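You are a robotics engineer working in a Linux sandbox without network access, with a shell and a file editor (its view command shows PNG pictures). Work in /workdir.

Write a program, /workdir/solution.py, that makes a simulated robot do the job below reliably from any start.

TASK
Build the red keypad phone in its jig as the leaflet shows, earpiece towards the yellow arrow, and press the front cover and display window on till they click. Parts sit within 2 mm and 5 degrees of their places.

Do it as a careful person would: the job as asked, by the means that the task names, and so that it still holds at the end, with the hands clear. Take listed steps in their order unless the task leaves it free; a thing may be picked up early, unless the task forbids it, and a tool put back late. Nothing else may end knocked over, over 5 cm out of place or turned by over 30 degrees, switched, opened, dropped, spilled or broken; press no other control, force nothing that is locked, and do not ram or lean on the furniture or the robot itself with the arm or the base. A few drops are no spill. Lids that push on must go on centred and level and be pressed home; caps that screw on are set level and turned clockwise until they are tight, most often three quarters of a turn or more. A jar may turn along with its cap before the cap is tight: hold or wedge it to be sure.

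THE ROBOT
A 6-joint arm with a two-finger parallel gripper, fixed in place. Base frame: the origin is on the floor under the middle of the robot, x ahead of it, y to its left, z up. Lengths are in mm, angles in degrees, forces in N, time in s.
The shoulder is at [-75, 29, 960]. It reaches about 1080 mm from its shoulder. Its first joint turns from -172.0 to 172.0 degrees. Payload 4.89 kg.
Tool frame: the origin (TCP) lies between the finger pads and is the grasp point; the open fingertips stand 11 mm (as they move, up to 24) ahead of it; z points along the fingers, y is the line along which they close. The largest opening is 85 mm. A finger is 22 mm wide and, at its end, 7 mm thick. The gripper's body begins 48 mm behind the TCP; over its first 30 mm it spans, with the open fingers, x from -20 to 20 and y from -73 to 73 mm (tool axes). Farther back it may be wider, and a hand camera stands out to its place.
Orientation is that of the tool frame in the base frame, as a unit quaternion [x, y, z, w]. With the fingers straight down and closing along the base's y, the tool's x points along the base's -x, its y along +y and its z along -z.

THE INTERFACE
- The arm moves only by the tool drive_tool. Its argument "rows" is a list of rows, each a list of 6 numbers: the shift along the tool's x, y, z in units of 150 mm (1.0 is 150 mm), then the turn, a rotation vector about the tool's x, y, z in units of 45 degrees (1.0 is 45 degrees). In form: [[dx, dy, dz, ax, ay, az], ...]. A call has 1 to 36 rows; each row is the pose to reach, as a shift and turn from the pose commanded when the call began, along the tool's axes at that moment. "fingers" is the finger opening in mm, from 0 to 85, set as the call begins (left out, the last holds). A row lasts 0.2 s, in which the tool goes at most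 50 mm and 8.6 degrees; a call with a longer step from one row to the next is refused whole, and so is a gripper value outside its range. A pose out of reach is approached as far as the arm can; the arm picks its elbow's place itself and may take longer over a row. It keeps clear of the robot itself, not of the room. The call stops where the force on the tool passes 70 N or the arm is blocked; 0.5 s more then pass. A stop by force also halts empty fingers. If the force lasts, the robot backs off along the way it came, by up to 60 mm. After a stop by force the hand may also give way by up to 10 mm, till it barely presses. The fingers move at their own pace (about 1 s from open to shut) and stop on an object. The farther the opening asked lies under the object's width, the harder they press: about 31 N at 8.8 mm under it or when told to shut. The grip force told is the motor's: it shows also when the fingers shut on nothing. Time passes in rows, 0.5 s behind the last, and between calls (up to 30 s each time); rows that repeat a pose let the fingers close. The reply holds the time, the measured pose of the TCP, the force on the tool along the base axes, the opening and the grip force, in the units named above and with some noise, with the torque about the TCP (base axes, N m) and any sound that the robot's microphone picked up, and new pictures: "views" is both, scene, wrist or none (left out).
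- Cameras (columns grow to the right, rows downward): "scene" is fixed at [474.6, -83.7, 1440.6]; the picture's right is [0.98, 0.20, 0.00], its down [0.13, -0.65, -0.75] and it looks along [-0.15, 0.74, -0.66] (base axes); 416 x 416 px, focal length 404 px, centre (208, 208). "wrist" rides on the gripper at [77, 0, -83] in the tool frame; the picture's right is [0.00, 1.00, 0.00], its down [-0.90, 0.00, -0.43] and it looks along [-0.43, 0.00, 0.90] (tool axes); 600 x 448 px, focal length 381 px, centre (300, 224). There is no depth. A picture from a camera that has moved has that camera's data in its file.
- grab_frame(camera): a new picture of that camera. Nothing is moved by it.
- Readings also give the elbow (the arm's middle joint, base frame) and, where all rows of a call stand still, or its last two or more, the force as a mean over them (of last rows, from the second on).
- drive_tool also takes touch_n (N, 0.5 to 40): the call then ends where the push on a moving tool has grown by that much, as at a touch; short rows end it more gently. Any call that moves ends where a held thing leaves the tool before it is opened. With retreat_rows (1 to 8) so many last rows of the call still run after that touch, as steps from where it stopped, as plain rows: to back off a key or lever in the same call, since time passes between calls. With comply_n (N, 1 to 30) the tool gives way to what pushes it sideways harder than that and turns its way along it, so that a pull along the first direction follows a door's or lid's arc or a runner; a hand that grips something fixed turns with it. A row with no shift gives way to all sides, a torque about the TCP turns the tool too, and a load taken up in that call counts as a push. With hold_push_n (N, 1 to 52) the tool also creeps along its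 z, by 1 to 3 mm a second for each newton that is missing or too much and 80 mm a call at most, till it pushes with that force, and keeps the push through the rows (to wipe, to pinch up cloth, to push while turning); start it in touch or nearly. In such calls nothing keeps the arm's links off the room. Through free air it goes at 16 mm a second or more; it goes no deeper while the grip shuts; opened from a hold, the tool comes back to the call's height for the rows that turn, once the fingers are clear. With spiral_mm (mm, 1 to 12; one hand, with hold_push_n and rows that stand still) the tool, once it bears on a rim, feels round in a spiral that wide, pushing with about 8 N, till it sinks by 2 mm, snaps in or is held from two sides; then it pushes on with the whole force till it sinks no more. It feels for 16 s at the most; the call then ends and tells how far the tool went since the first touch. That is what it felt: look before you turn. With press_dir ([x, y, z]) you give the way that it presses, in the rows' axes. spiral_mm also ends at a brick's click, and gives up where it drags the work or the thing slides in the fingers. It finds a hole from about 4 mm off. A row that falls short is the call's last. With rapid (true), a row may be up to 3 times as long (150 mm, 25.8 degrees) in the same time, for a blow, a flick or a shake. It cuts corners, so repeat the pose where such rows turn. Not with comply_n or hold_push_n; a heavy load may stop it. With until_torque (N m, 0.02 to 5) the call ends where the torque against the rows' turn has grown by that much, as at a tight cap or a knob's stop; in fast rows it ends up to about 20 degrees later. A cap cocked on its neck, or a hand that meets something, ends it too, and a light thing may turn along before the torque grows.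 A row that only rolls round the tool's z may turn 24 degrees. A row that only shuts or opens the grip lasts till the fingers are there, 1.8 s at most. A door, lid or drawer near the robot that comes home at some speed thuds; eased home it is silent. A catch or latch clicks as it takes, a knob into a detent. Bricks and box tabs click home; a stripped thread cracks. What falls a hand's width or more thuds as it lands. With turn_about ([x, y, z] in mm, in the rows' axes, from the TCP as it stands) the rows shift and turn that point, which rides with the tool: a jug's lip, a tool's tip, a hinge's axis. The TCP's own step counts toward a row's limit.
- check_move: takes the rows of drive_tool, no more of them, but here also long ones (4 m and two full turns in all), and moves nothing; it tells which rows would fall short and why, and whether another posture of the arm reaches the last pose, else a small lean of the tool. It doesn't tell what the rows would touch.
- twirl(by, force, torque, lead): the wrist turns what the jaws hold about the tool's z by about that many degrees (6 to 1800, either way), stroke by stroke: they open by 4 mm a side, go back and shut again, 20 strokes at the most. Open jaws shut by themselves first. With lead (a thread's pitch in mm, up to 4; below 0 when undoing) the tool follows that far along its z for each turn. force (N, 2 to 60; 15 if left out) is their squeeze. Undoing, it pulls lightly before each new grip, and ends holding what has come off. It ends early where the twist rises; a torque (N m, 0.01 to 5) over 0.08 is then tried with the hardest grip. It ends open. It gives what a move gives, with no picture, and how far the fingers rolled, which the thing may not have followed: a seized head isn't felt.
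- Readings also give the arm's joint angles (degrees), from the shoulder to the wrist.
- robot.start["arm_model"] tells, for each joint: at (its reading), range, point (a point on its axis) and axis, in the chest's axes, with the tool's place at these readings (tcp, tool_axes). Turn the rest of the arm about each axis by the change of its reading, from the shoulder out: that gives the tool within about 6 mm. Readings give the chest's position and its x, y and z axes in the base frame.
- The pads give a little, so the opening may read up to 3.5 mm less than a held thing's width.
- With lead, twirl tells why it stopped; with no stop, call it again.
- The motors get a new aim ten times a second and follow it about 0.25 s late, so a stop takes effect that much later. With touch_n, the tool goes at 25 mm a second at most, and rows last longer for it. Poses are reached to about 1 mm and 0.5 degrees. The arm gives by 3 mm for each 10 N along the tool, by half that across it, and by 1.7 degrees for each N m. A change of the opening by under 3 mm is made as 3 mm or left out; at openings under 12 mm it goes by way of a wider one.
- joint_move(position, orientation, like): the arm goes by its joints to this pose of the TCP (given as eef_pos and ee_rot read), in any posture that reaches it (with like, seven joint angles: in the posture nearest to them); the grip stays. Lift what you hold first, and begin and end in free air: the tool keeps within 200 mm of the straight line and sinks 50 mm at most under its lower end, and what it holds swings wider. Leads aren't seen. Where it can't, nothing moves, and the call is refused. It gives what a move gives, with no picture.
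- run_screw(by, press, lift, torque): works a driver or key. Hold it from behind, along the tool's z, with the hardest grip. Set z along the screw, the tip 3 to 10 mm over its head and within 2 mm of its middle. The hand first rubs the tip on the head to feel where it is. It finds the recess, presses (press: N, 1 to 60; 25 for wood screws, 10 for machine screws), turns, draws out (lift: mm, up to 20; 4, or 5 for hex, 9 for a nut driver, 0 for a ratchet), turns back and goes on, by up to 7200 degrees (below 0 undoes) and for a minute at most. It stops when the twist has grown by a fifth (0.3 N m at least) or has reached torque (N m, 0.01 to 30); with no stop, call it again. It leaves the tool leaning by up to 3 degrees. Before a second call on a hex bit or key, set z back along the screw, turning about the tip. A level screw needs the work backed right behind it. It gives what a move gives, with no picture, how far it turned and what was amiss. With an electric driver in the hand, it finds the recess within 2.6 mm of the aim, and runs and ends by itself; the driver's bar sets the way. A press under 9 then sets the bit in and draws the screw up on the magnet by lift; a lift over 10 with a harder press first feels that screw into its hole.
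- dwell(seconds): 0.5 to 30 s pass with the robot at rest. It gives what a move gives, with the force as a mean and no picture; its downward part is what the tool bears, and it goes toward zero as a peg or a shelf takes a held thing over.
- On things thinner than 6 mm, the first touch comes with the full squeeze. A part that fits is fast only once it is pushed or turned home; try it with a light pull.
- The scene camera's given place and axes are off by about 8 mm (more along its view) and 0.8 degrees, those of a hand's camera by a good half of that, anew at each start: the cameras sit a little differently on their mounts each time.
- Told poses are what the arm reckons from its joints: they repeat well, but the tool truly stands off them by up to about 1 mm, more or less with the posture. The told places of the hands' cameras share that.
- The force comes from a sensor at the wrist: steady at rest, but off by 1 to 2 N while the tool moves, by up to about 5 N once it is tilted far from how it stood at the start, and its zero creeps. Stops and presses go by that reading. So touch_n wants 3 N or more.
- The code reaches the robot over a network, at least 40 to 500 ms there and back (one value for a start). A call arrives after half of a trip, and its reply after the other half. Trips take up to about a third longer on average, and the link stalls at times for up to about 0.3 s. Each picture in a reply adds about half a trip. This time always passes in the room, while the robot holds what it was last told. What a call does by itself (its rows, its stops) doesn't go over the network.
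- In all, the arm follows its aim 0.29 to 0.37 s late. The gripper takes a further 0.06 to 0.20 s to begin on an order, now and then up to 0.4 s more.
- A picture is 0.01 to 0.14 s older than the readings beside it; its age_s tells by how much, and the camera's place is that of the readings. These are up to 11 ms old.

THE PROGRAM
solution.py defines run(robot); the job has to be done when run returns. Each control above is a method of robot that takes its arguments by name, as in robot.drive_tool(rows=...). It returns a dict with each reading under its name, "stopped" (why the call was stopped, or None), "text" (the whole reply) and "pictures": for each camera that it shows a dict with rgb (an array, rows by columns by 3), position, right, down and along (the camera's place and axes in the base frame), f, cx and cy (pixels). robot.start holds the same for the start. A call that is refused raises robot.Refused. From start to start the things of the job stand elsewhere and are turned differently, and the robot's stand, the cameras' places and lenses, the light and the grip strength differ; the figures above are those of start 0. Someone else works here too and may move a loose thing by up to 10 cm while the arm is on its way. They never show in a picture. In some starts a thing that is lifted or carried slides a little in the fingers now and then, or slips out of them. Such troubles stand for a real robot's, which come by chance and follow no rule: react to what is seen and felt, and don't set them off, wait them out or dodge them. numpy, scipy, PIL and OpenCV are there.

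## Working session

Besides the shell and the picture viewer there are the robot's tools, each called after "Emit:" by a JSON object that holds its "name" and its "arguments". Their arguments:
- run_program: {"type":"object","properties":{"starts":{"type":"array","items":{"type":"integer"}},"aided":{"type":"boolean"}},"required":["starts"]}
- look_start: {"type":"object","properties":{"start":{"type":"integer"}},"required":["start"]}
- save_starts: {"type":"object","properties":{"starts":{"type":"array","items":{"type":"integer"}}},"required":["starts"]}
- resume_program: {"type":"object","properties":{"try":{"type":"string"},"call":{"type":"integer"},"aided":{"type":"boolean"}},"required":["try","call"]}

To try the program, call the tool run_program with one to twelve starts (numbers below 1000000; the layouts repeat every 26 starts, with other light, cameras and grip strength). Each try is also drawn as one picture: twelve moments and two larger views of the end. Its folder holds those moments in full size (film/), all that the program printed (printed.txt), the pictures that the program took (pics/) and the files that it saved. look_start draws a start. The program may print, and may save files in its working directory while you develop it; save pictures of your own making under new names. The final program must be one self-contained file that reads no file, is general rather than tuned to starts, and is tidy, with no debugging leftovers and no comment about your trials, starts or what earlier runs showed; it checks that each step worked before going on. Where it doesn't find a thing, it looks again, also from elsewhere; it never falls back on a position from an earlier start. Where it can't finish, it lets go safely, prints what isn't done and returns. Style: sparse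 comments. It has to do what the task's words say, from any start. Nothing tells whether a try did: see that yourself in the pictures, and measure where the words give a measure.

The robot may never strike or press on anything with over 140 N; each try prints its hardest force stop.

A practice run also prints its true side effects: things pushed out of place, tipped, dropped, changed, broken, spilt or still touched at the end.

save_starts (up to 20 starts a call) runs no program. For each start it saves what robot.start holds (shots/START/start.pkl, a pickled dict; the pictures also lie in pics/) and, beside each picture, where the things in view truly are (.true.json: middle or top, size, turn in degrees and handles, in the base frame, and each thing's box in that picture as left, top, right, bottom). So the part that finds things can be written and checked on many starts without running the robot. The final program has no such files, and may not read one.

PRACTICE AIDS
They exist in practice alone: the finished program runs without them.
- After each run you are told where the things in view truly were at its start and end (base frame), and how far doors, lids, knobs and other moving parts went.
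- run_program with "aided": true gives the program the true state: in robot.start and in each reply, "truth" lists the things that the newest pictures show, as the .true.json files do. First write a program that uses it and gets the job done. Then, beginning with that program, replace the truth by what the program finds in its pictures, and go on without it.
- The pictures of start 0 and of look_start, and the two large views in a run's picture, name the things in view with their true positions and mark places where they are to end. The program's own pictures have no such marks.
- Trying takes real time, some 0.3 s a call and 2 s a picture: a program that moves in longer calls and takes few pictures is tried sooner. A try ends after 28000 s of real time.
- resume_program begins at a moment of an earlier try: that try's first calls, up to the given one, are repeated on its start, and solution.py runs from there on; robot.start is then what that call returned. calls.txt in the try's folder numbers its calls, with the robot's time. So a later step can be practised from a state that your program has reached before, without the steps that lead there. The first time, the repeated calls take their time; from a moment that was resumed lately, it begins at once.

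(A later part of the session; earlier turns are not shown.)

```bash
cd /workdir; ls runs/004_start0 runs/004_start0/pics | head -70; cat > dev/mont.py <<'E'
import sys,pickle,numpy as np,cv2
def mont(ims,cols,out,scale=1):
    h=max(i.shape[0] for i in ims);w=max(i.shape[1] for i in ims)
    rows=(len(ims)+cols-1)//cols
    W=np.zeros((h*rows,w*cols,3),np.uint8)
    for k,i in enumerate(ims): W[h*(k//cols):h*(k//cols)+i.shape[0],w*(k%cols):w*(k%cols)+i.shape[1]]=i
    if scale!=1: W=cv2.resize(W,None,fx=scale,fy=scale,interpolation=cv2.INTER_CUBIC if scale>1 else cv2.INTER_AREA)
    cv2.imwrite(out,W[...,::-1])
E
python3 -c "
import sys;sys.path.insert(0,'dev')
from mont import *
ims=[pickle.load(open(f'runs/004_start0/leaf{h}_{s}.pkl','rb'))['rgb'][::-1,::-1] for h in (215,130,60) for s in (70,205,340)]
mont(ims,3,'pics/a.png')
"
```

```text
runs/004_start0:
calls.txt
cover.pkl
film
film.png
jig.pkl
leaf130_205.pkl
leaf130_340.pkl
leaf130_70.pkl
leaf215_205.pkl
leaf215_340.pkl
leaf215_70.pkl
leaf60_205.pkl
leaf60_340.pkl
leaf60_70.pkl
left.pkl
mat.pkl
over.pkl
pcb.pkl
pics
printed.txt
right.pkl
shell.pkl
solution.py

runs/004_start0/pics:
000_scene.json
000_scene.png
000_wrist.json
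000_wrist.png
003_wrist.json
003_wrist.png
006_wrist.json
006_wrist.png
008_wrist.json
008_wrist.png
011_wrist.json
011_wrist.png
013_wrist.json
013_wrist.png
015_wrist.json
015_wrist.png
018_wrist.json
018_wrist.png
020_wrist.json
020_wrist.png
023_wrist.json
023_wrist.png
025_wrist.json
025_wrist.png
029_wrist.json
029_wrist.png
032_wrist.json
032_wrist.png
034_wrist.json
034_wrist.png
036_wrist.json
036_wrist.png
039_wrist.json
039_wrist.png
042_wrist.json
042_wrist.png
044_wrist.json
044_wrist.png
```

View /workdir/pics/a.png

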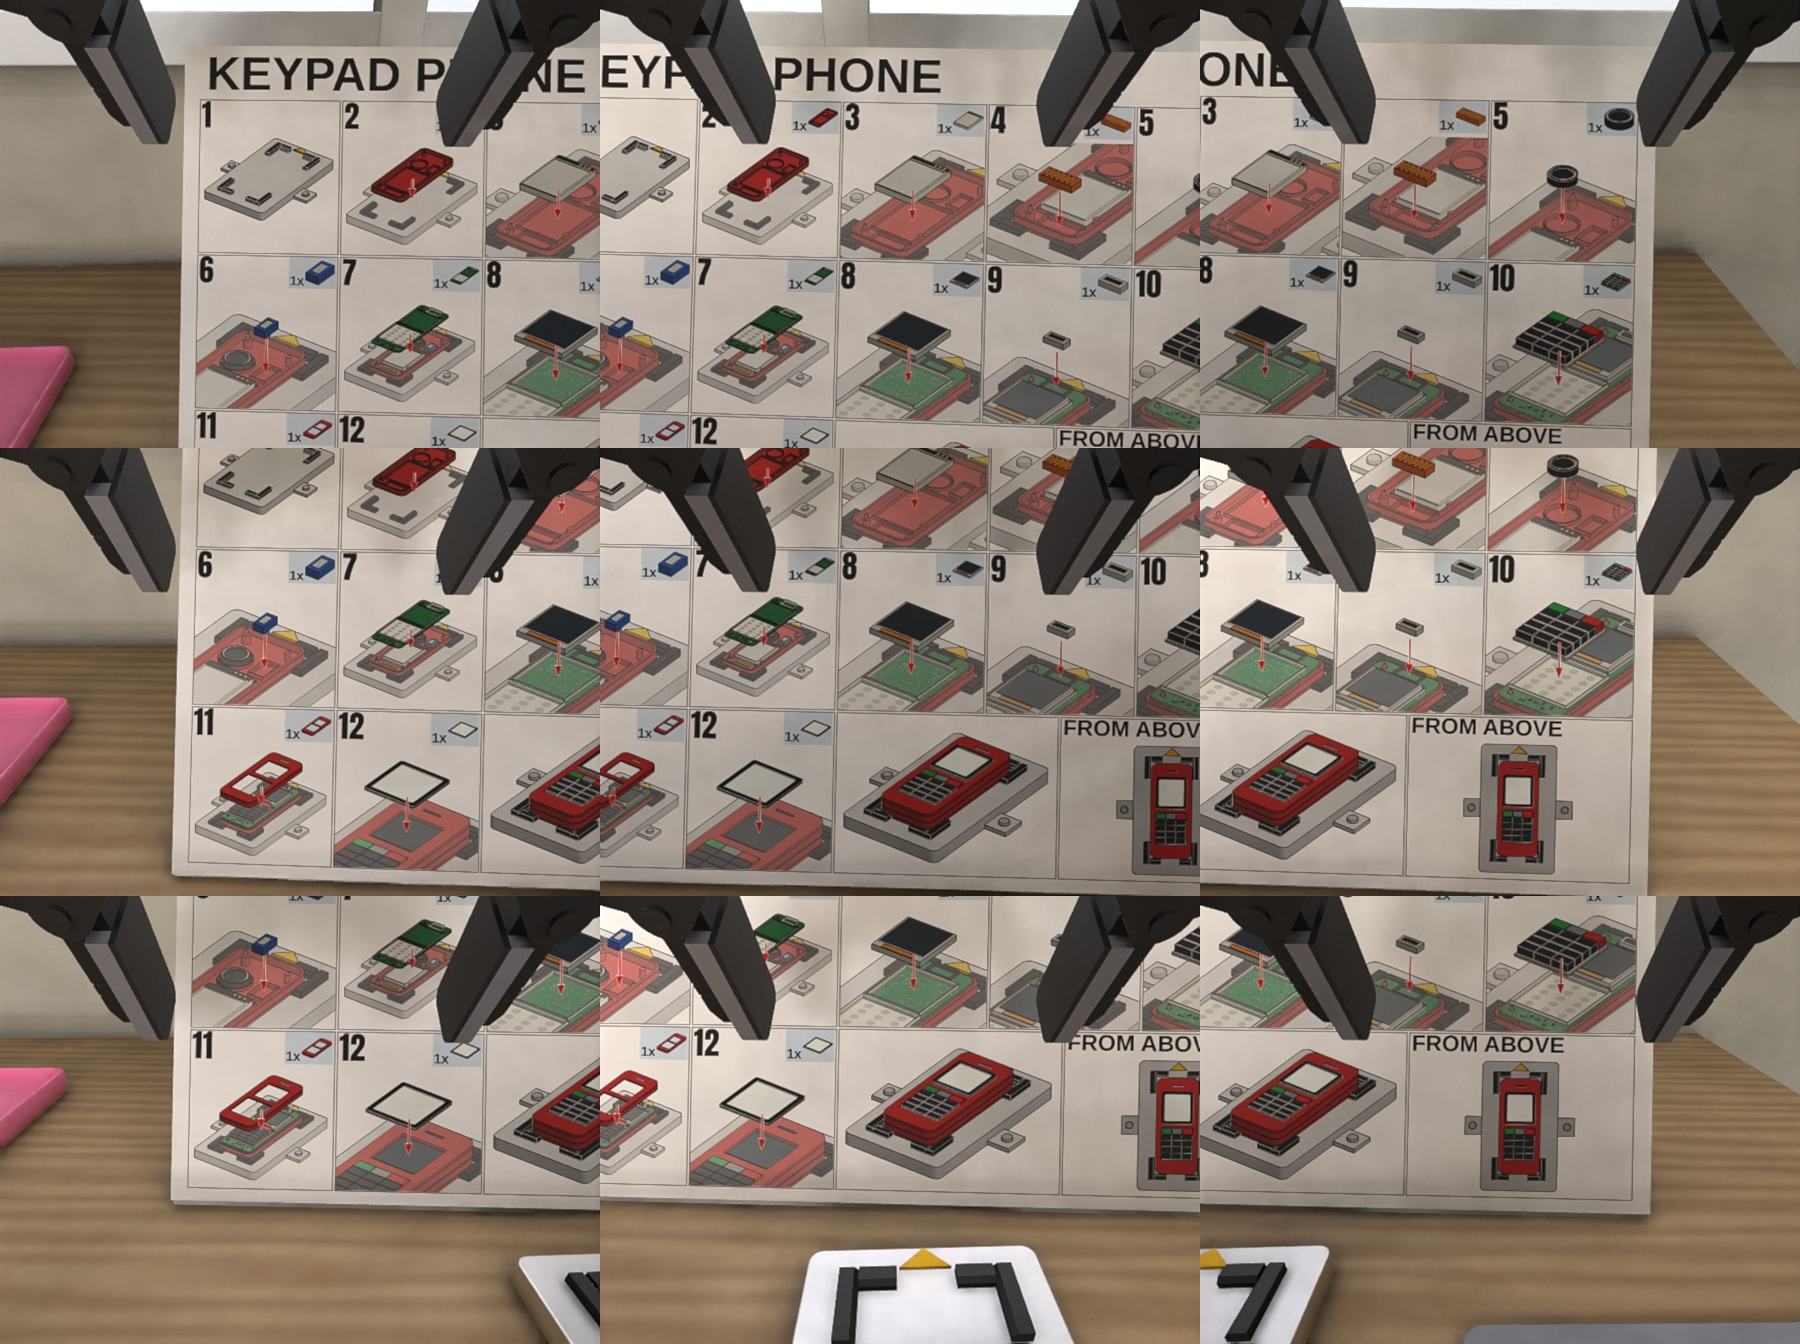

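```bash
cd /workdir; python3 -c "
import sys;sys.path.insert(0,'dev')
from mont import *
ims=[pickle.load(open(f'runs/004_start0/{n}.pkl','rb'))['rgb'][::-1,::-1] for n in 'jig shell pcb left mat right'.split()]
mont(ims,2,'pics/a.png',1.4)
"; cat runs/004_start0/calls.txt | head -8; head -c 600 runs/004_start0/printed.txt
```

```text
1 2.4 s drive_tool
2 4.4 s drive_tool
3 4.7 s grab_frame
4 7.7 s drive_tool
5 8.0 s grab_frame
6 10.4 s drive_tool
7 10.7 s grab_frame
8 12.8 s drive_tool
dict_keys(['stopped', 'text', 'time_s', 'eef_pos', 'ee_rot', 'ft_force', 'torque', 'width', 'grip_force', 'joint angles', 'elbow', 'chest position', 'chest axes', 'truth', 'pictures', 'arm_model'])
[{'name': 'red back shell', 'centre': [310.0, 631.0, 751.0], 'size': [54.0, 126.0, 13.0], 'yaw': 174.0, 'tilt': 0, 'foot_top_z': [745.0, 758.0]}, {'name': 'small white battery', 'centre': [214.0, 782.0, 755.0], 'size': [36.0, 52.0, 6.0], 'yaw': -42.0, 'tilt': 0, 'foot_top_z': [752.0, 757.0]}, {'name': 'round loudspeaker', 'centre': [634.0, 424.0, 755.0], 'size': [20.0, 20.0, 6.0], 'yaw': -47.0, 'til
```

View /workdir/pics/a.png

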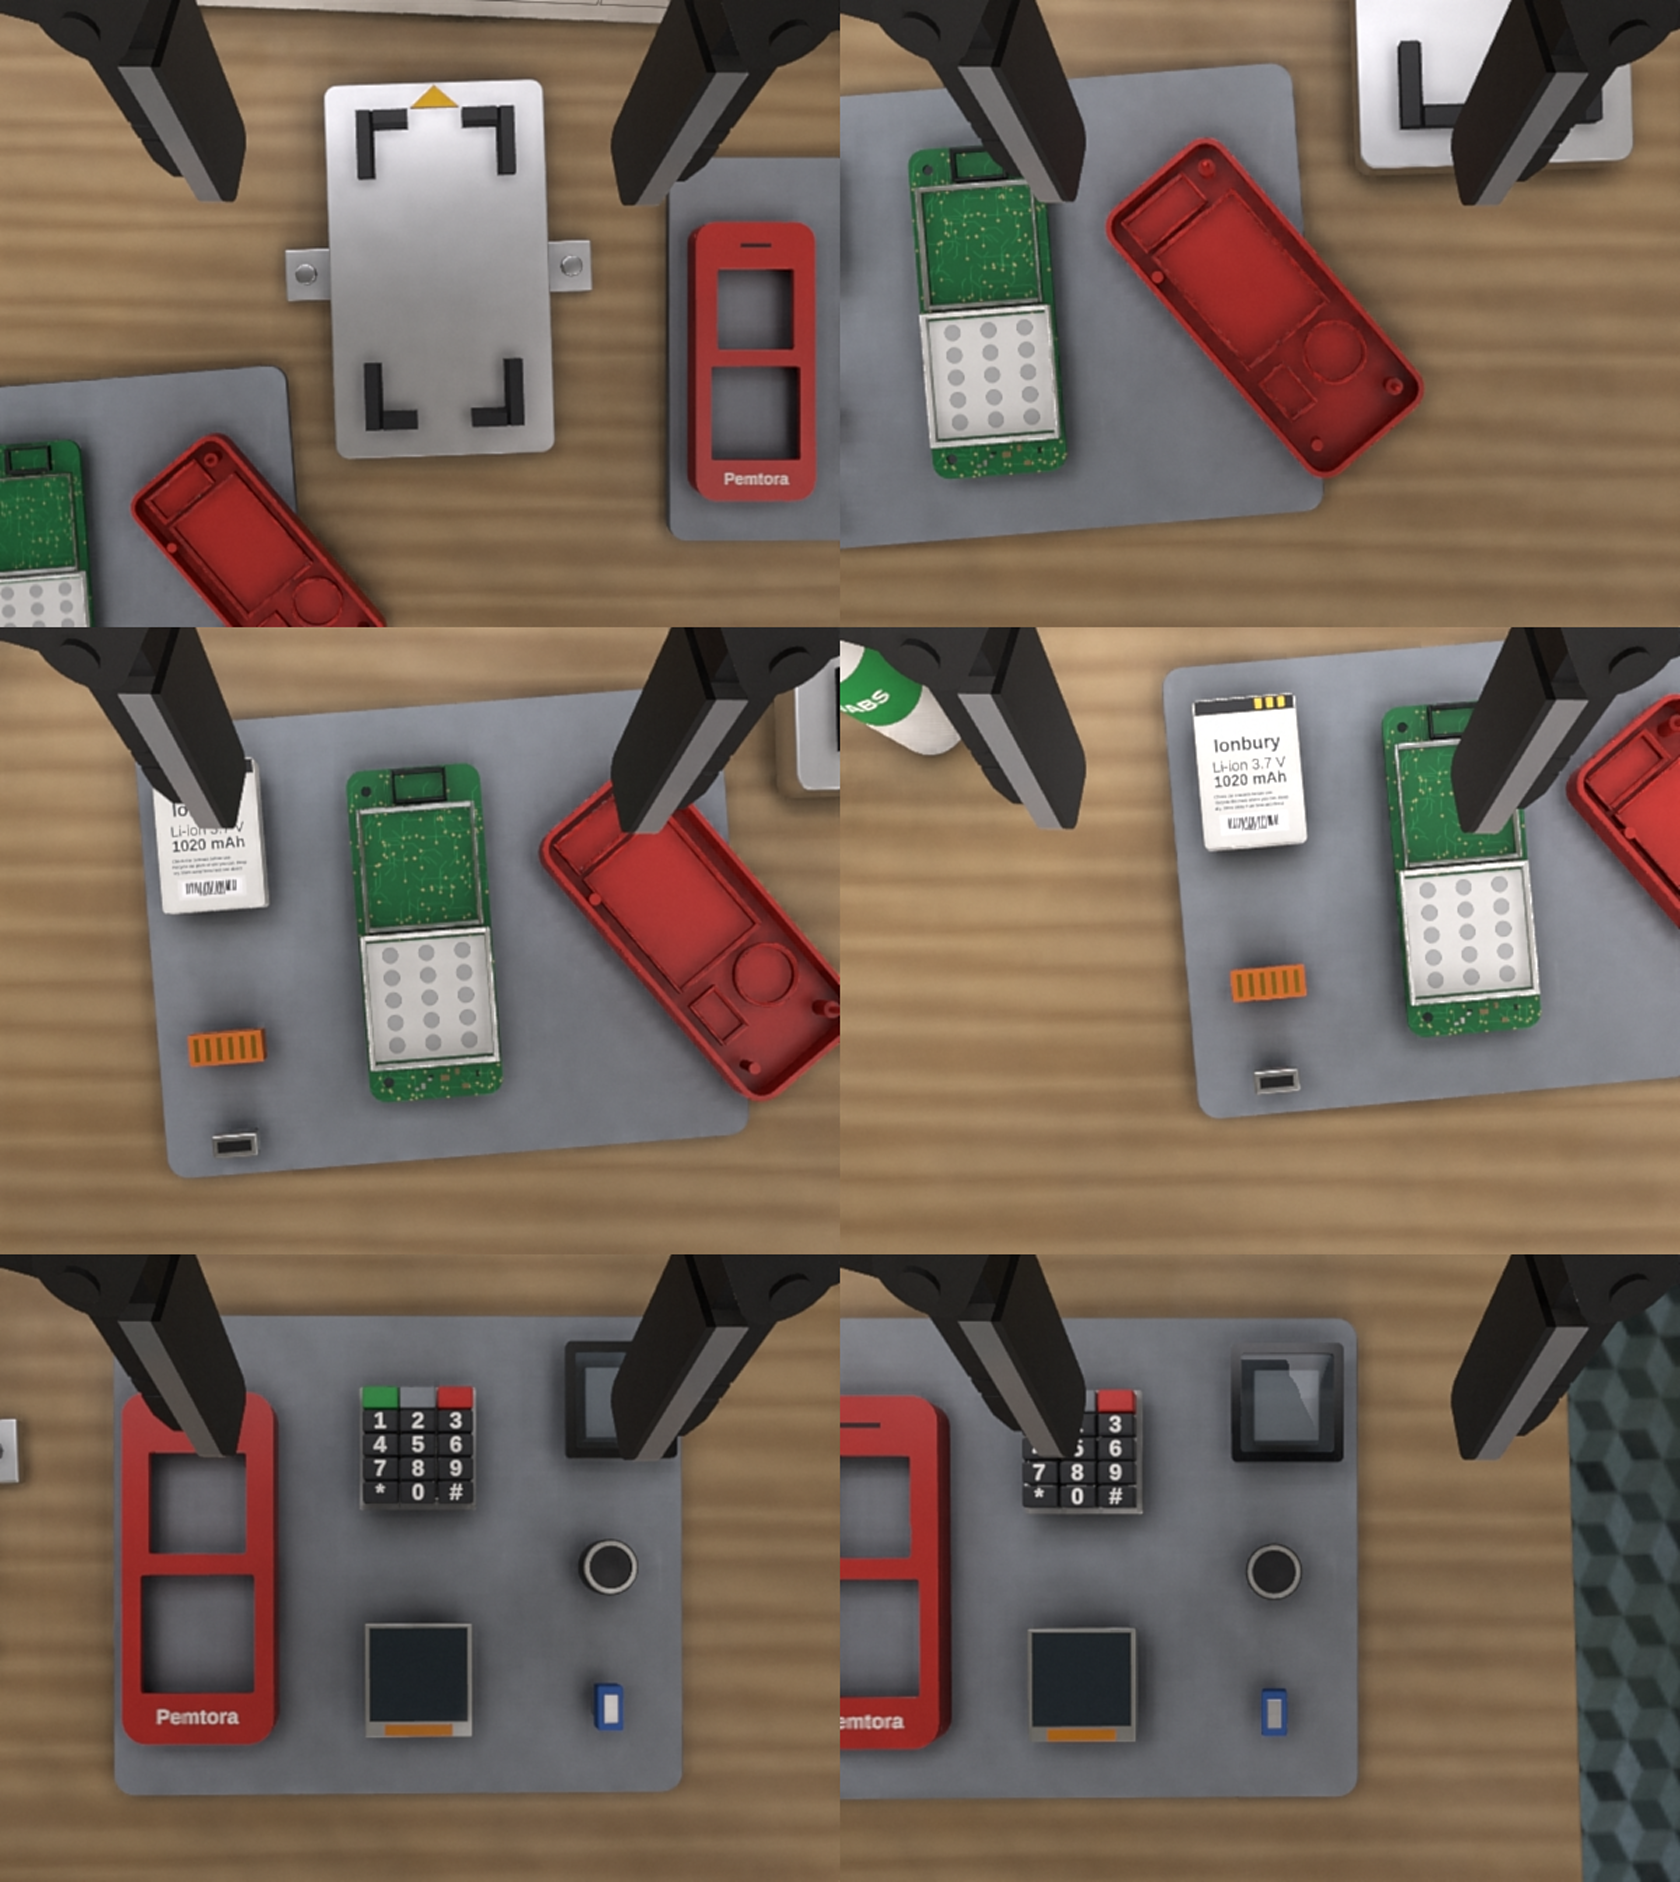

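View /workdir/runs/004_start0/film.png

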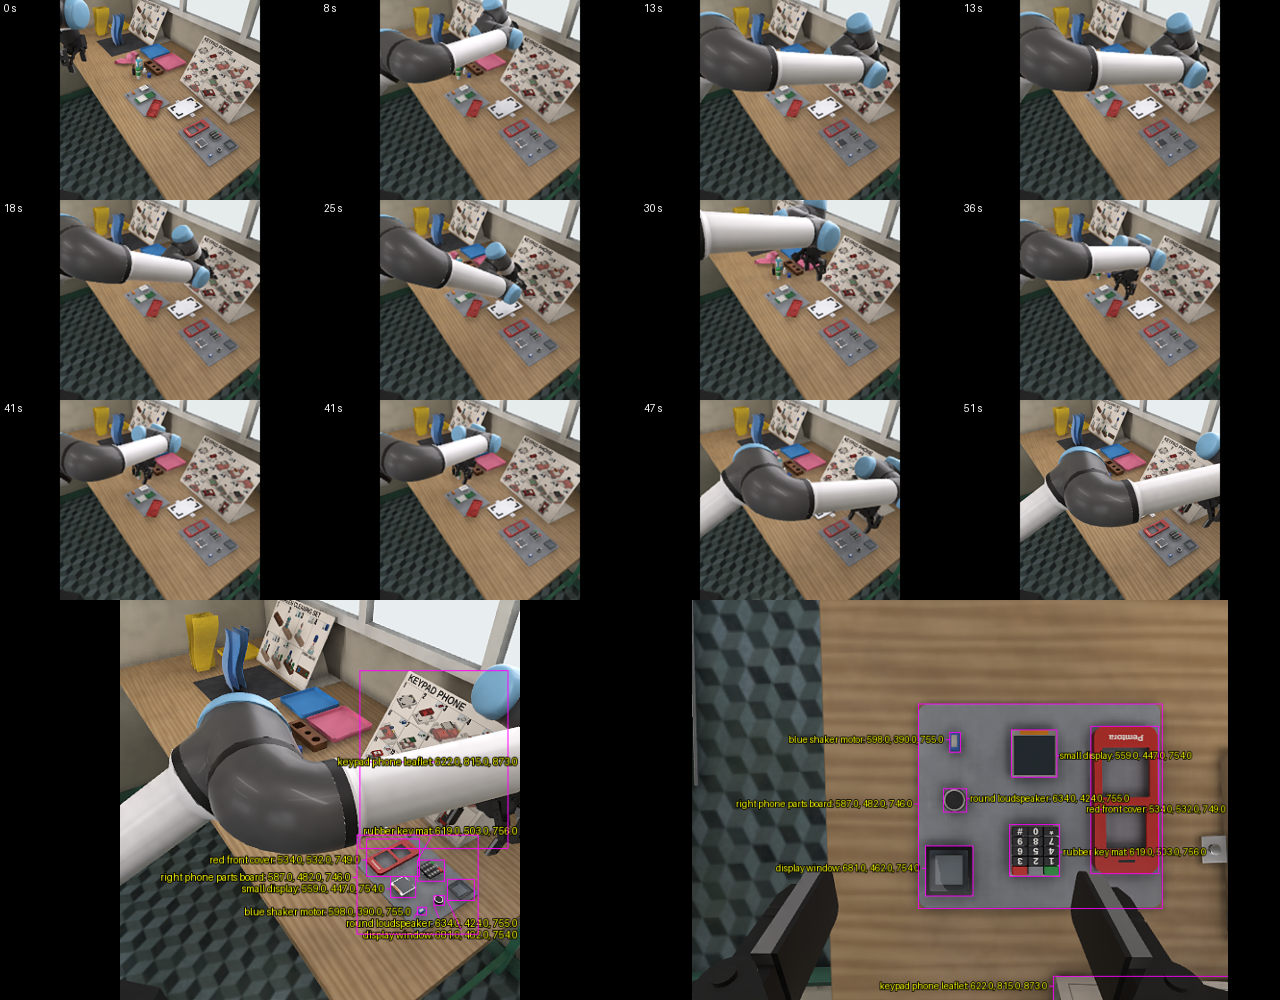

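```bash
cd /workdir; ls runs/004_start0/film; python3 -c "
import pickle
for n in 'over jig shell right'.split():
    d=pickle.load(open(f'runs/004_start0/{n}.pkl','rb'))
    print(n,[t['name'] for t in d['truth']])
    print(d['R'].T@(d['position']-d['p']), d['R'].T@d['right'],d['R'].T@d['down'],d['R'].T@d['along'],d['f'],d['age_s'])
for t in d['truth']: print(t)
"; python3 -c "
import pickle,numpy as np
from scipy.spatial.transform import Rotation as Rot
for i in range(0,26,3):
    s=pickle.load(open(f'/workdir/shots/{i}/start.pkl','rb'));d=s['pictures']['wrist'];R=Rot.from_quat(s['ee_rot']).as_matrix()
    print(np.round(R.T@(d['position']-s['eef_pos']),2),np.round(R.T@d['along'],4),s['pictures']['scene']['f'])
"
```

```text
00_0s.png
01_8s.png
02_13s.png
03_13s.png
04_18s.png
05_25s.png
06_30s.png
07_36s.png
08_41s.png
09_41s.png
10_47s.png
11_51s.png
over ['red back shell', 'small white battery', 'round loudspeaker', 'orange aerial block', 'blue shaker motor', 'long green circuit board', 'small display', 'rubber key mat', 'red front cover', 'display window', 'left phone parts board', 'keypad phone leaflet', 'right phone parts board']
[ 7.69936591e+01 -4.70807090e-02 -8.32887402e+01] [-7.06379467e-04  1.00008222e+00 -8.27858840e-04] [-9.02858604e-01 -8.99672030e-04 -4.29910516e-01] [-4.29908194e-01  3.93765175e-04  9.02781773e-01] 380.9 0.029
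jig ['red back shell', 'small white battery', 'round loudspeaker', 'orange aerial block', 'blue shaker motor', 'long green circuit board', 'small display', 'rubber key mat', 'red front cover', 'display window', 'keypad phone leaflet', 'left phone parts board', 'right phone parts board', 'blue pump cap', 'green swab tube', 'white spray pump']
[ 7.71846118e+01  5.22923593e-02 -8.27304234e+01] [-1.49358884e-03  9.99961513e-01 -2.98768900e-05] [-0.90355362 -0.00136274 -0.42839992] [-4.28327556e-01 -6.52072706e-04  9.03629725e-01] 380.9 0.034
shell ['red back shell', 'small white battery', 'round loudspeaker', 'orange aerial block', 'blue shaker motor', 'long green circuit board', 'small display', 'rubber key mat', 'red front cover', 'display window', 'left phone parts board', 'blue pump cap', 'green swab tube', 'keypad phone leaflet', 'right phone parts board', 'white spray pump']
[ 76.94248842   0.11297571 -83.49455499] [-8.41464586e-04  9.99986234e-01 -5.60757814e-04] [-0.90277887 -0.00099929 -0.43009051] [-4.30178885e-01  2.39608083e-04  9.02751721e-01] 380.9 0.046
right ['red back shell', 'small white battery', 'round loudspeaker', 'orange aerial block', 'blue shaker motor', 'long green circuit board', 'small display', 'rubber key mat', 'red front cover', 'display window', 'right phone parts board', 'keypad phone leaflet']
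[ 7.67520803e+01 -1.06568698e-02 -8.30027594e+01] [-1.59305293e-03  1.00004712e+00 -9.94153673e-04] [-0.90297128 -0.00186329 -0.42981359] [-4.29731716e-01  1.89016524e-04  9.02959798e-01] 380.9 0.022
{'name': 'red back shell', 'centre': [310.0, 631.0, 751.0], 'size': [54.0, 126.0, 13.0], 'yaw': 174.0, 'tilt': 0, 'foot_top_z': [745.0, 758.0]}
{'name': 'small white battery', 'centre': [214.0, 782.0, 755.0], 'size': [36.0, 52.0, 6.0], 'yaw': -42.0, 'tilt': 0, 'foot_top_z': [752.0, 757.0]}
{'name': 'round loudspeaker', 'centre': [634.0, 424.0, 755.0], 'size': [20.0, 20.0, 6.0], 'yaw': -47.0, 'tilt': 0, 'foot_top_z': [752.0, 757.0]}
{'name': 'orange aerial block', 'centre': [164.0, 727.0, 755.0], 'size': [26.0, 11.0, 6.0], 'yaw': -42.0, 'tilt': 0, 'foot_top_z': [752.0, 757.0]}
{'name': 'blue shaker motor', 'centre': [598.0, 390.0, 755.0], 'size': [9.0, 16.0, 6.0], 'yaw': -47.0, 'tilt': 0, 'foot_top_z': [752.0, 757.0]}
{'name': 'long green circuit board', 'centre': [241.0, 703.0, 754.0], 'size': [48.0, 119.0, 4.0], 'yaw': -42.0, 'tilt': 0, 'foot_top_z': [752.0, 756.0]}
{'name': 'small display', 'centre': [559.0, 447.0, 754.0], 'size': [38.0, 40.0, 4.0], 'yaw': -47.0, 'tilt': 0, 'foot_top_z': [752.0, 756.0]}
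{'name': 'rubber key mat', 'centre': [619.0, 503.0, 756.0], 'size': [42.0, 44.0, 8.0], 'yaw': -47.0, 'tilt': 0, 'foot_top_z': [752.0, 760.0]}
{'name': 'red front cover', 'centre': [534.0, 532.0, 749.0], 'size': [54.0, 126.0, 9.0], 'yaw': -47.0, 'tilt': 0, 'foot_top_z': [745.0, 754.0]}
{'name': 'display window', 'centre': [681.0, 462.0, 754.0], 'size': [40.0, 42.0, 3.0], 'yaw': -47.0, 'tilt': 0, 'foot_top_z': [752.0, 755.0]}
{'name': 'right phone parts board', 'centre': [587.0, 482.0, 746.0], 'size': [214.0, 180.0, 12.0], 'yaw': -47.0, 'tilt': 0, 'foot_top_z': [740.0, 752.0]}
{'name': 'keypad phone leaflet', 'centre': [622.0, 815.0, 873.0], 'size': [420.0, 193.0, 265.0], 'yaw': -49.0, 'tilt': 0, 'foot_top_z': [740.0, 1005.0]}
[ 76.77   0.1  -83.35] [-0.4309 -0.0011  0.9024] 403.9
[ 76.53  -0.19 -82.95] [-4.302e-01  3.000e-04  9.028e-01] 396.5
[ 76.9   -0.33 -83.3 ] [-4.293e-01  3.000e-04  9.031e-01] 407.9
[ 77.07   0.3  -83.15] [-4.319e-01 -5.000e-04  9.019e-01] 451.5
[ 77.    -0.15 -82.8 ] [-4.305e-01 -9.000e-04  9.026e-01] 571.5
[ 76.87  -0.2  -82.85] [-4.309e-01 -2.000e-04  9.024e-01] 406.6
[ 76.7  -0.2 -83.1] [-4.294e-01 -4.000e-04  9.031e-01] 425.0
[ 76.83  -0.3  -83.05] [-4.292e-01  6.000e-04  9.032e-01] 384.4
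[ 7.683e+01  7.000e-02 -8.325e+01] [-4.302e-01  9.000e-04  9.028e-01] 571.5
```

```bash
cd /workdir; cat > dev/base.py <<'E'
import numpy as np, cv2, pickle, json
from scipy.spatial.transform import Rotation as Rot
np.set_printoptions(precision=2, suppress=True, linewidth=200)
def down(yaw, lean=0.0, roll=0.0):
    a = np.radians(yaw)
    R = np.array([[np.cos(a), np.sin(a), 0], [np.sin(a), -np.cos(a), 0], [0, 0, -1]])
    return R @ Rot.from_euler('x', roll, degrees=True).as_matrix() @ Rot.from_euler('y', lean, degrees=True).as_matrix()

CAM = np.array([77., 0, -83]); AL = np.array([-.43, 0, .9028])
class Arm:
    def __init__(s, robot):
        s.r = robot; s.take(robot.start); s.cp = s.p; s.cR = s.R; s.db = {}
    def take(s, rep):
        s.last = rep
        s.p = np.array(rep['eef_pos'], float); s.R = Rot.from_quat(rep['ee_rot']).as_matrix()
        return rep
    def go(s, p, R=None, step=45., hold=0, **kw):
        p = np.array(p, float); R = s.cR if R is None else R
        d = s.cR.T @ (p - s.cp); w = Rot.from_matrix(s.cR.T @ R).as_rotvec(degrees=True)
        n = int(max(1, np.ceil(np.linalg.norm(d) / step), np.ceil(np.linalg.norm(w) / 8.)))
        rows = [list(np.r_[d * k / n / 150, w * k / n / 45]) for k in range(1, n + 1)]
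        rows += [rows[-1]] * hold
        rep = s.take(s.r.drive_tool(rows=[[float(x) for x in r] for r in rows], **kw))
        s.cp, s.cR = p, R
        if rep['stopped']: s.cp = s.p
        print('go', p, 'err', s.p - p, Rot.from_matrix(s.R @ R.T).as_rotvec(degrees=True), 'F', rep['ft_force'], 'w', rep['width'], rep['stopped'])
        return rep
    def snap(s, name):
        rep = s.r.grab_frame(camera='wrist')
        pic = rep['pictures']['wrist']
        d = dict(pic); d['p'] = s.p; d['R'] = s.R; d['truth'] = rep.get('truth'); d['width']=s.last['width']; d['q']=s.last['joint angles']; d['cp']=s.cp; d['cR']=s.cR
        s.db[name] = d
        return pic
    def save(s):
        pickle.dump(s.db, open('db.pkl', 'wb'))
E
cat > dev/e2.py <<'E'
def run(robot):
    a = Arm(robot)
    Y = -137.
    def view(name, t, d, yaw, lean, roll=0, off=0):
        R = down(yaw, lean, roll)
        p = np.array(t, float) - R @ (AL * d + CAM + np.array([-.9028, 0, -.43]) * -off)
        tips = min((p + R @ np.array([x, y, 11]))[2] for x in (-11, 11) for y in (-50, 50))
        assert tips > 768, (name, tips)
        a.go(p, R, hold=2); a.snap(name)
    a.go([300, 550, 1000], down(Y))
    J = [445, 655, 752]
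    k = 0
    for yaw in (Y, Y - 45, Y - 90, Y + 45, Y + 90):
        for lean, d in ((25.4, 190), (0, 170)):
            view('jig%d' % k, J, d, yaw, lean); k += 1
    view('jig%d' % k, J, 190, Y, 20, 20); k += 1
    view('jig%d' % k, J, 190, Y, 20, -20); k += 1
    view('jig%d' % k, J, 300, Y, 20, 0); k += 1
    R = down(Y)
    a.go([452, 662, 800], R, hold=2)
    for w in (85, 70, 55, 40, 25, 12, 0):
        a.go(a.cp, hold=6, fingers=w); a.snap('fing%d' % w)
    for dx in (.3, .3, .3, -.3, -.3, -.3, 0, 0):
        a.go(a.cp + [dx, 0, 0], hold=1)
    for w in (0, 20, 40, 60):
        a.go([452, 662, 785], R, hold=5, fingers=w)
        print(a.last['text']) if w == 0 else 0
        a.go([452, 662, 760], R, step=1.5, touch_n=4)
        print(a.last['text']) if w == 0 else 0
        for i in range(3):
            a.go(a.cp, hold=3); print('   at', a.p)
            a.cp = a.cp.copy()
            a.go(a.cp + [0, 0, -1], hold=3); print('   at', a.p)
        a.snap('touch%d' % w)
        a.go(a.cp + [0, 0, 15], hold=2)
    a.go([452, 662, 850], R, fingers=85)
    for n, t in [('shell', (310, 631, 752)), ('pcb', (241, 703, 754)), ('cover', (534, 532, 754)), ('mat', (590, 475, 754)), ('right', (638, 426, 754))]:
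        k = 0
        for yaw, lean, d in ((Y, 25.4, 150), (Y, 0, 150), (Y - 90, 25.4, 150), (Y - 90, -10, 160), (Y + 90, 25.4, 150), (Y + 90, -10, 160), (Y, -20, 165), (Y, 45, 170)):
            view('%s%d' % (n, k), t, d, yaw, lean); k += 1
        a.go(a.cp + [0, 0, 60], down(Y))
    a.go([300, 700, 900], down(Y))
    for k, (yaw, lean, d) in enumerate(((Y, 25.4, 160), (Y, 0, 160), (Y + 60, 0, 160), (Y + 90, 0, 170), (Y, -20, 170))):
        view('left%d' % k, (180, 742, 755), d, yaw, lean)
    a.go(a.cp + [0, 0, 100])
    a.save()
E
cat dev/base.py dev/e2.py > solution.py
```

```text
(no output)
```

Emit:
{"name": "run_program", "arguments": {"starts": [0], "aided": true}}

```text
start 0: the program ran to its end; ended at 335 s after 188 calls; force stops 0; side effects: none; picture: runs/005_start0/film.png
truly, at the start (base frame, mm): red back shell middle [310.0, 631.0, 751.0], turned 174.0 degrees; small white battery middle [214.0, 782.0, 755.0], turned -42.0 degrees; round loudspeaker middle [634.0, 424.0, 755.0], turned -47.0 degrees; orange aerial block middle [164.0, 727.0, 755.0], turned -42.0 degrees; blue shaker motor middle [598.0, 390.0, 755.0], turned -47.0 degrees; long green circuit board middle [241.0, 703.0, 754.0], turned -42.0 degrees; small display middle [559.0, 447.0, 754.0], turned -47.0 degrees; silver earpiece middle [140.0, 701.0, 754.0], turned -42.0 degrees; rubber key mat middle [619.0, 503.0, 756.0], turned -47.0 degrees; red front cover middle [534.0, 532.0, 749.0], turned -47.0 degrees; display window middle [681.0, 462.0, 754.0], turned -47.0 degrees; left phone parts board middle [247.0, 699.0, 746.0], turned -42.0 degrees
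truly, at the end (base frame, mm): red back shell middle [310.0, 631.0, 751.0], turned 174.0 degrees; small white battery middle [214.0, 782.0, 755.0], turned -42.0 degrees; round loudspeaker middle [634.0, 424.0, 755.0], turned -47.0 degrees; orange aerial block middle [164.0, 727.0, 755.0], turned -42.0 degrees; blue shaker motor middle [598.0, 390.0, 755.0], turned -47.0 degrees; long green circuit board middle [241.0, 703.0, 754.0], turned -42.0 degrees; small display middle [559.0, 447.0, 754.0], turned -47.0 degrees; silver earpiece middle [140.0, 701.0, 754.0], turned -42.0 degrees; rubber key mat middle [619.0, 503.0, 756.0], turned -47.0 degrees; red front cover middle [534.0, 532.0, 749.0], turned -47.0 degrees; display window middle [681.0, 462.0, 754.0], turned -47.0 degrees; left phone parts board middle [247.0, 699.0, 746.0], turned -42.0 degrees; green swab tube middle [151.0, 889.0, 777.0], turned -45.0 degrees; short dust brush middle [107.0, 925.0, 782.0], turned -45.0 degrees; blue pump cap middle [212.0, 916.0, 753.0], turned -45.0 degrees; white spray pump middle [173.0, 956.0, 758.0], turned -45.0 degrees
5.57  0.07] F [-0.7, 1.0, -0.3] w 84.7 None
go [599.14 483.52 806.42] err [-7.84 -7.22  5.38] [ 5.4  -5.89 -0.06] F [0.2, -0.1, -0.5] w 84.7 None
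go [613.04 450.3  795.99] err [-6.54 -6.6   4.01] [ 5.48 -5.85 -0.03] F [-0.1, 0.7, -1.1] w 84.7 None
go [588.23 476.9  815.94] err [-8.33 -8.1   3.56] [ 5.62 -5.74  0.09] F [0.4, -0.7, 0.5] w 84.7 None
go [566.96 499.7  795.99] err [-6.86 -6.6   4.01] [ 5.65 -5.64  0.15] F [0.5, -1.4, 1.3] w 84.7 None
go [591.77 473.1  815.94] err [-9.07 -8.6   3.86] [ 5.54 -5.89  0.18] F [0.2, 0.2, -0.6] w 84.7 None
go [577.66 463.49 818.05] err [-8.86 -8.39  0.95] [ 5.3  -6.04  0.14] F [1.0, -1.2, -0.2] w 84.7 None
go [628.46 510.87 801.08] err [-7.86 -7.07 10.82] [ 5.69 -5.89  0.12] F [-0.9, 1.8, 0.4] w 84.7 None
go [628.46 510.87 861.08] err [-14.06 -12.87  10.12] [ 5.53 -5.58 -0.1 ] F [0.1, -0.1, -0.1] w 84.7 None
go [662.7  449.04 795.99] err [-6.6  -6.64  8.61] [ 5.57 -6.02 -0.04] F [-1.3, 1.3, 0.3] w 84.7 None
go [647.14 434.52 806.42] err [-7.94 -7.52  5.38] [ 5.14 -5.86 -0.1 ] F [0.4, 0.0, 0.0] w 84.7 None
go [661.04 401.3  795.99] err [-6.54 -6.8   4.11] [ 5.26 -5.78  0.06] F [-0.1, 0.9, -1.1] w 84.7 None
go [636.23 427.9  815.94] err [-8.53 -8.3   3.96] [ 5.25 -5.69  0.22] F [0.1, -0.6, 0.2] w 84.7 None
go [614.96 450.7  795.99] err [-6.66 -6.2   4.61] [ 5.37 -5.79 -0.03] F [0.2, -0.9, 1.1] w 84.7 None
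go [639.77 424.1  815.94] err [-8.57 -8.    4.06] [ 5.26 -5.89 -0.01] F [-0.2, 0.3, -0.5] w 84.7 None
go [625.66 414.49 818.05] err [-8.36 -8.39  2.05] [ 5.57 -6.06  0.07] F [0.8, -1.2, -0.1] w 84.7 None
go [676.46 461.87 801.08] err [-9.06 -8.47 11.22] [ 5.72 -6.14  0.25] F [-1.2, 1.7, 0.6] w 84.7 None
go [676.46 461.87 861.08] err [-15.76 -14.37  10.42] [ 5.78 -6.23 -0.06] F [0.2, -0.3, -0.5] w 84.7 None
go [300. 700. 900.] err [-19.7 -17.4  -7.2] [ 5.72 -6.38 -0.06] F [-0.3, -0.1, -0.1] w 84.7 None
go [204.69 765.03 806.99] err [ -9.19  -8.83 -10.29] [ 5.67 -6.22  0.09] F [-0.6, 0.6, 0.2] w 84.7 None
go [186.   747.59 816.45] err [-10.2   -9.39 -13.55] [ 5.74 -6.12  0.05] F [0.3, -0.2, -0.2] w 84.7 None
go [178.16 749.99 816.45] err [ -9.96  -9.69 -14.15] [ 5.94 -6.34  0.02] F [0.5, -0.2, -0.2] w 84.7 None
go [177.34 744.85 825.48] err [-10.44  -9.65 -14.88] [ 5.63 -6.33 -0.06] F [0.0, -0.1, -0.2] w 84.7 None
go [165.05 728.06 822.56] err [-10.25  -9.26 -18.26] [ 5.81 -6.35  0.1 ] F [1.2, -1.2, -0.2] w 84.7 None
go [165.05 728.06 922.56] err [-21.05 -19.46 -18.76] [ 5.7  -6.39  0.08] F [0.9, -1.3, -0.3] w 84.7 None
```

```bash
cd /workdir; head -125 runs/005_start0/printed.txt | cut -c1-170
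```

```text
go [ 300.  550. 1000.] err [ 0.7 -0.1 -0.1] [-0.04  0.11 -0.18] F [-0.5, 0.3, -0.1] w 85.1 None
go [469.67 678.   833.99] err [ 0.53 -0.1   0.01] [-0.03 -0.09 -0.05] F [-0.8, 1.3, 0.2] w 85.1 None
go [447.85 657.66 822.48] err [ 0.45 -0.16  0.62] [ 0.04 -0.11 -0.08] F [-0.1, 0.5, 0.1] w 85.1 None
go [478.71 653.82 833.99] err [0.49 0.08 0.51] [ 0.02  0.03 -0.  ] F [-0.7, 1.5, -0.7] w 85.1 None
go [448.9  654.86 822.48] err [-0.4   0.24  0.72] [ 0.11 -0.12  0.05] F [0.2, 0.3, 0.2] w 85.1 None
go [468.   630.33 833.99] err [0.3  0.37 0.41] [-0.01  0.04  0.24] F [-0.2, 1.2, -1.1] w 85.1 None
go [447.66 652.15 822.48] err [-0.16 -0.05  0.42] [ 0.15  0.06 -0.03] F [0.1, 0.3, 0.0] w 85.1 None
go [446.18 688.71 833.99] err [ 0.32 -0.31  0.31] [ 0.    0.09 -0.18] F [-0.7, 0.5, 0.9] w 85.1 None
go [445.14 658.9  822.48] err [-0.14  0.3   0.12] [ 0.16 -0.16 -0.27] F [-0.3, 0.2, -0.2] w 85.1 None
go [422.   679.67 833.99] err [0.6  0.03 0.01] [-0.03 -0.05 -0.13] F [-0.2, -0.5, 1.1] w 85.1 None
go [442.34 657.85 822.48] err [0.26 0.05 1.02] [-0.09 -0.21 -0.18] F [-0.2, 0.2, 0.1] w 85.1 None
go [444.13 693.85 831.69] err [0.17 0.55 0.51] [-0.01 -0.03  0.09] F [-0.8, 0.2, 1.1] w 85.1 None
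go [483.7  651.43 831.69] err [0.   0.17 1.11] [-0.17 -0.31  0.06] F [-0.9, 1.8, -0.4] w 85.1 None
go [456.25 665.49 946.3 ] err [-0.25  0.51  0.1 ] [-0.07  0.03 -0.08] F [-0.4, 1.2, 0.1] w 85.1 None
go [452. 662. 800.] err [-0.2 -0.3  0.7] [-0.13 -0.3  -0.08] F [-0.1, 0.4, 0.2] w 85.1 None
go [452. 662. 800.] err [-0.1 -0.3  0.6] [-0.06 -0.15 -0.08] F [-0.1, 0.5, 0.2] w 85.1 None
go [452. 662. 800.] err [-0.1 -0.3  0.6] [-0.06 -0.15 -0.08] F [0.0, 0.5, 0.4] w 70.4 None
go [452. 662. 800.] err [-0.1 -0.3  0.6] [-0.06 -0.15 -0.08] F [0.0, 0.3, 0.3] w 55.2 None
go [452. 662. 800.] err [-0.1 -0.3  0.7] [-0.06 -0.15 -0.08] F [0.0, 0.3, 0.3] w 40.5 None
go [452. 662. 800.] err [-0.1 -0.3  0.7] [-0.06 -0.15 -0.08] F [0.0, 0.4, 0.3] w 25.3 None
go [452. 662. 800.] err [-0.1 -0.3  0.7] [-0.06 -0.15 -0.08] F [-0.1, 0.3, 0.3] w 12.3 None
go [452. 662. 800.] err [-0.1 -0.3  0.7] [-0.06 -0.15 -0.08] F [-0.1, 0.3, 0.3] w 0.0 None
go [452.3 662.  800. ] err [0.4 0.  0.5] [-0.06 -0.15 -0.08] F [0.0, 0.1, 0.4] w 0.0 None
go [452.6 662.  800. ] err [0.1 0.  0.5] [-0.06 -0.15 -0.08] F [0.0, 0.1, 0.6] w 0.0 None
go [452.9 662.  800. ] err [-0.2  0.   0.5] [-0.06 -0.15 -0.08] F [0.2, 0.1, 0.5] w 0.0 None
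go [452.6 662.  800. ] err [0.1 0.  0.5] [-0.06 -0.15 -0.08] F [0.0, 0.1, 0.4] w 0.0 None
go [452.3 662.  800. ] err [0.4 0.  0.5] [-0.06 -0.15 -0.08] F [0.1, 0.1, 0.4] w 0.0 None
go [452. 662. 800.] err [0.7 0.  0.5] [-0.06 -0.15 -0.08] F [0.0, 0.2, 0.4] w 0.0 None
go [452. 662. 800.] err [0.7 0.  0.5] [-0.06 -0.15 -0.08] F [0.1, 0.1, 0.5] w 0.0 None
go [452. 662. 800.] err [0.7 0.  0.5] [-0.06 -0.15 -0.08] F [-0.1, 0.4, 0.6] w 0.0 None
go [452. 662. 785.] err [-0.1  0.   0.4] [-0.06 -0.15 -0.08] F [0.1, 0.2, 0.2] w 0.0 None
time_s: 81.9
eef_pos: [451.9, 662.0, 785.4]
ee_rot: [-0.366, 0.931, -0.001, 0.001]
ft_force: [0.1, 0.2, 0.2]
mean force: [0.09, 0.32, 0.11]
torque: [-0.01, 0.04, -0.01]
width: 0.0
grip_force: 23.0
joint angles: [49.4, 49.8, 0.0, 72.1, 121.9, 90.2, 6.5]
elbow: [266.1, 251.0, 1234.0]
joints allow a turn about the tool's z of: [160.0, -180.0]
chest position: [-0.0, 0.1, 960.1]
chest axes: [[1.0, 0.0, 0.0], [0.0, 1.0, 0.0], [0.0, 0.0, 1.0]]
go [452. 662. 760.] err [ 0.1  0.  15. ] [-0.06 -0.15 -0.08] F [-0.3, 0.5, 0.8] w 0.0 stopped in row 9: the force on the tool changed by as much as was asked; the command
time_s: 84.6
eef_pos: [452.1, 662.0, 775.0]
ee_rot: [-0.366, 0.931, -0.001, 0.001]
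ft_force: [-0.3, 0.5, 0.8]
torque: [-0.06, -0.03, -0.02]
width: 0.0
grip_force: 22.6
joint angles: [49.4, 50.6, 0.0, 72.3, 122.9, 90.2, 6.5]
elbow: [267.9, 253.9, 1230.0]
joints allow a turn about the tool's z of: [160.0, -180.0]
chest position: [-0.0, 0.1, 960.1]
chest axes: [[1.0, 0.0, 0.0], [0.0, 1.0, 0.0], [0.0, 0.0, 1.0]]
stopped in row 9: the force on the tool changed by as much as was asked; the commanded pose now lies on the row's line, as far along as the tool got
go [452.1 662.  775. ] err [0. 0. 0.] [-0.06 -0.15 -0.08] F [-0.3, 0.4, 0.7] w 0.0 None
   at [452.1 662.  775. ]
go [452.1 662.  774. ] err [0.1 0.  0.9] [-0.06 -0.15 -0.08] F [-0.3, 0.5, 3.0] w 0.0 None
   at [452.2 662.  774.9]
go [452.1 662.  774. ] err [0.1 0.  0.9] [-0.06 -0.15 -0.08] F [-0.2, 0.2, 3.1] w 0.0 None
   at [452.2 662.  774.9]
go [452.1 662.  773. ] err [0.1 0.  1.9] [-0.17 -0.19 -0.08] F [-0.7, -0.1, 5.3] w 0.0 None
   at [452.2 662.  774.9]
go [452.1 662.  773. ] err [0.1 0.  1.9] [-0.17 -0.19 -0.08] F [-0.7, -0.1, 5.2] w 0.0 None
   at [452.2 662.  774.9]
go [452.1 662.  772. ] err [0.1 0.  2.9] [-0.17 -0.19 -0.08] F [-1.1, -0.7, 6.9] w 0.0 None
   at [452.2 662.  774.9]
go [452.1 662.  787. ] err [0.1 0.  0. ] [-0.06 -0.15 -0.08] F [0.0, -0.1, 0.2] w 0.0 None
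go [452. 662. 785.] err [0.1 0.1 0.2] [-0.06 -0.15 -0.08] F [0.2, 0.2, -0.4] w 20.0 None
go [452. 662. 760.] err [ 0.1  0.1 15.5] [-0.17 -0.19 -0.08] F [0.0, 0.1, 0.9] w 20.0 stopped in row 10: the force on the tool changed by as much as was asked; the comman
go [452.1 662.1 775.5] err [0. 0. 0.] [-0.06 -0.15 -0.08] F [0.0, 0.1, 0.6] w 20.0 None
   at [452.1 662.1 775.5]
go [452.1 662.1 774.5] err [0. 0. 1.] [-0.06 -0.15 -0.08] F [0.1, -0.2, 2.8] w 20.0 None
   at [452.1 662.1 775.5]
go [452.1 662.1 774.5] err [0. 0. 1.] [-0.06 -0.15 -0.08] F [0.0, -0.1, 2.8] w 20.0 None
   at [452.1 662.1 775.5]
go [452.1 662.1 773.5] err [0.  0.  1.9] [-0.06 -0.15 -0.08] F [-0.3, -0.7, 4.7] w 20.0 None
   at [452.1 662.1 775.4]
go [452.1 662.1 773.5] err [0.  0.  1.9] [-0.06 -0.15 -0.08] F [-0.1, -0.7, 4.9] w 20.0 None
   at [452.1 662.1 775.4]
go [452.1 662.1 772.5] err [0.  0.  2.9] [-0.06 -0.15 -0.08] F [-0.9, -1.2, 6.9] w 20.0 None
   at [452.1 662.1 775.4]
go [452.1 662.1 787.5] err [ 0.  -0.1 -0.3] [-0.06 -0.15 -0.08] F [0.1, -0.1, 0.2] w 20.0 None
go [452. 662. 785.] err [ 0.  -0.1 -0.6] [-0.06 -0.15 -0.08] F [0.1, 0.1, 0.2] w 40.0 None
go [452. 662. 760.] err [ 0.3  0.1 13.8] [-0.06 -0.15 -0.08] F [-0.1, 0.2, 0.6] w 40.0 stopped in row 10: the force on the tool changed by as much as was asked; the comma
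go [452.3 662.1 773.8] err [0. 0. 0.] [-0.06 -0.15 -0.08] F [0.1, 0.3, 0.3] w 40.0 None
   at [452.3 662.1 773.8]
go [452.3 662.1 772.8] err [ 0.  -0.1  0.9] [-0.06 -0.15 -0.08] F [0.2, -0.1, 2.8] w 40.0 None
   at [452.3 662.  773.7]
go [452.3 662.1 772.8] err [ 0.  -0.1  0.9] [-0.06 -0.15 -0.08] F [0.2, -0.2, 2.6] w 40.0 None
   at [452.3 662.  773.7]
go [452.3 662.1 771.8] err [ 0.1 -0.1  1.9] [-0.06 -0.15 -0.08] F [-0.3, -0.8, 4.6] w 40.0 None
   at [452.4 662.  773.7]
go [452.3 662.1 771.8] err [ 0.1 -0.1  1.9] [-0.06 -0.15 -0.08] F [-0.2, -1.0, 4.8] w 40.0 None
   at [452.4 662.  773.7]
go [452.3 662.1 770.8] err [ 0.  -0.1  2.8] [-0.06 -0.15 -0.08] F [-0.5, -1.3, 6.5] w 40.0 None
   at [452.3 662.  773.6]
go [452.3 662.1 785.8] err [-0.1 -0.4  0.1] [-0.06 -0.15 -0.08] F [0.2, 0.0, -0.7] w 40.0 None
go [452. 662. 785.] err [ 0.1 -0.2 -0.1] [-0.06 -0.15 -0.08] F [0.0, 0.0, -0.3] w 60.1 None
go [452. 662. 760.] err [ 0.  -0.5  9.9] [-0.06 -0.15 -0.08] F [0.0, 0.3, 0.7] w 60.1 stopped in row 13: the force on the tool changed by as much as was asked; the comman
go [452.  661.5 769.9] err [0.  0.  0.1] [-0.06 -0.15 -0.08] F [0.2, 0.1, 0.4] w 60.1 None
   at [452.  661.5 770. ]
go [452.  661.5 768.9] err [0. 0. 1.] [-0.06 -0.15 -0.08] F [0.6, -0.1, 2.5] w 60.1 None
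   at [452.  661.5 769.9]
go [452.  661.5 768.9] err [0.  0.  0.9] [-0.06 -0.15 -0.08] F [0.6, -0.1, 2.4] w 60.1 None
   at [452.  661.5 769.8]
go [452.  661.5 767.9] err [0.  0.  1.8] [ 0.04 -0.11 -0.08] F [0.1, -0.4, 4.7] w 60.5 None
   at [452.  661.5 769.7]
go [452.  661.5 767.9] err [0.  0.  1.8] [ 0.04 -0.11 -0.08] F [-0.1, -0.3, 4.5] w 60.5 None
   at [452.  661.5 769.7]
go [452.  661.5 766.9] err [-0.1  0.1  2.8] [-0.06 -0.15 -0.08] F [-0.4, -1.0, 6.4] w 60.5 None
   at [451.9 661.6 769.7]
go [452.  661.5 781.9] err [-0.3  0.1  0. ] [-0.13 -0.3  -0.08] F [0.0, 0.2, -0.4] w 60.1 None
go [452. 662. 850.] err [-0.4  0.3 -0.5] [-0.06 -0.15 -0.08] F [0.1, 0.4, 0.0] w 84.7 None
go [334.7  654.04 793.99] err [-0.4   0.26  0.11] [-0.03 -0.09 -0.05] F [-0.4, 1.2, 0.2] w 84.7 None
go [319.14 639.52 804.42] err [-0.34  0.48 -0.02] [-0.26  0.02 -0.08] F [0.4, 0.5, -0.1] w 84.7 None
go [333.04 606.3  793.99] err [-0.14  0.6   0.21] [0.06 0.26 0.16] F [0.0, 1.2, -0.9] w 84.7 None
go [308.23 632.9  813.94] err [-0.63  0.1  -0.64] [-0.13 -0.2   0.15] F [0.3, -0.1, 0.3] w 84.7 None
go [286.96 655.7  793.99] err [-0.46 -0.1   0.21] [ 0.01 -0.16  0.05] F [0.5, -0.9, 1.0] w 84.7 None
go [311.77 629.1  813.94] err [-0.37  0.4  -0.14] [ 0.09 -0.16  0.03] F [0.1, 0.5, -0.7] w 84.7 None
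go [297.66 619.49 816.05] err [-0.46  0.51 -0.05] [0.06 0.21 0.16] F [1.1, -1.1, -0.4] w 84.7 None
go [348.46 666.87 799.08] err [-0.16  0.73  0.12] [-0.2  -0.06  0.04] F [-1.1, 2.1, 0.4] w 84.7 None
```

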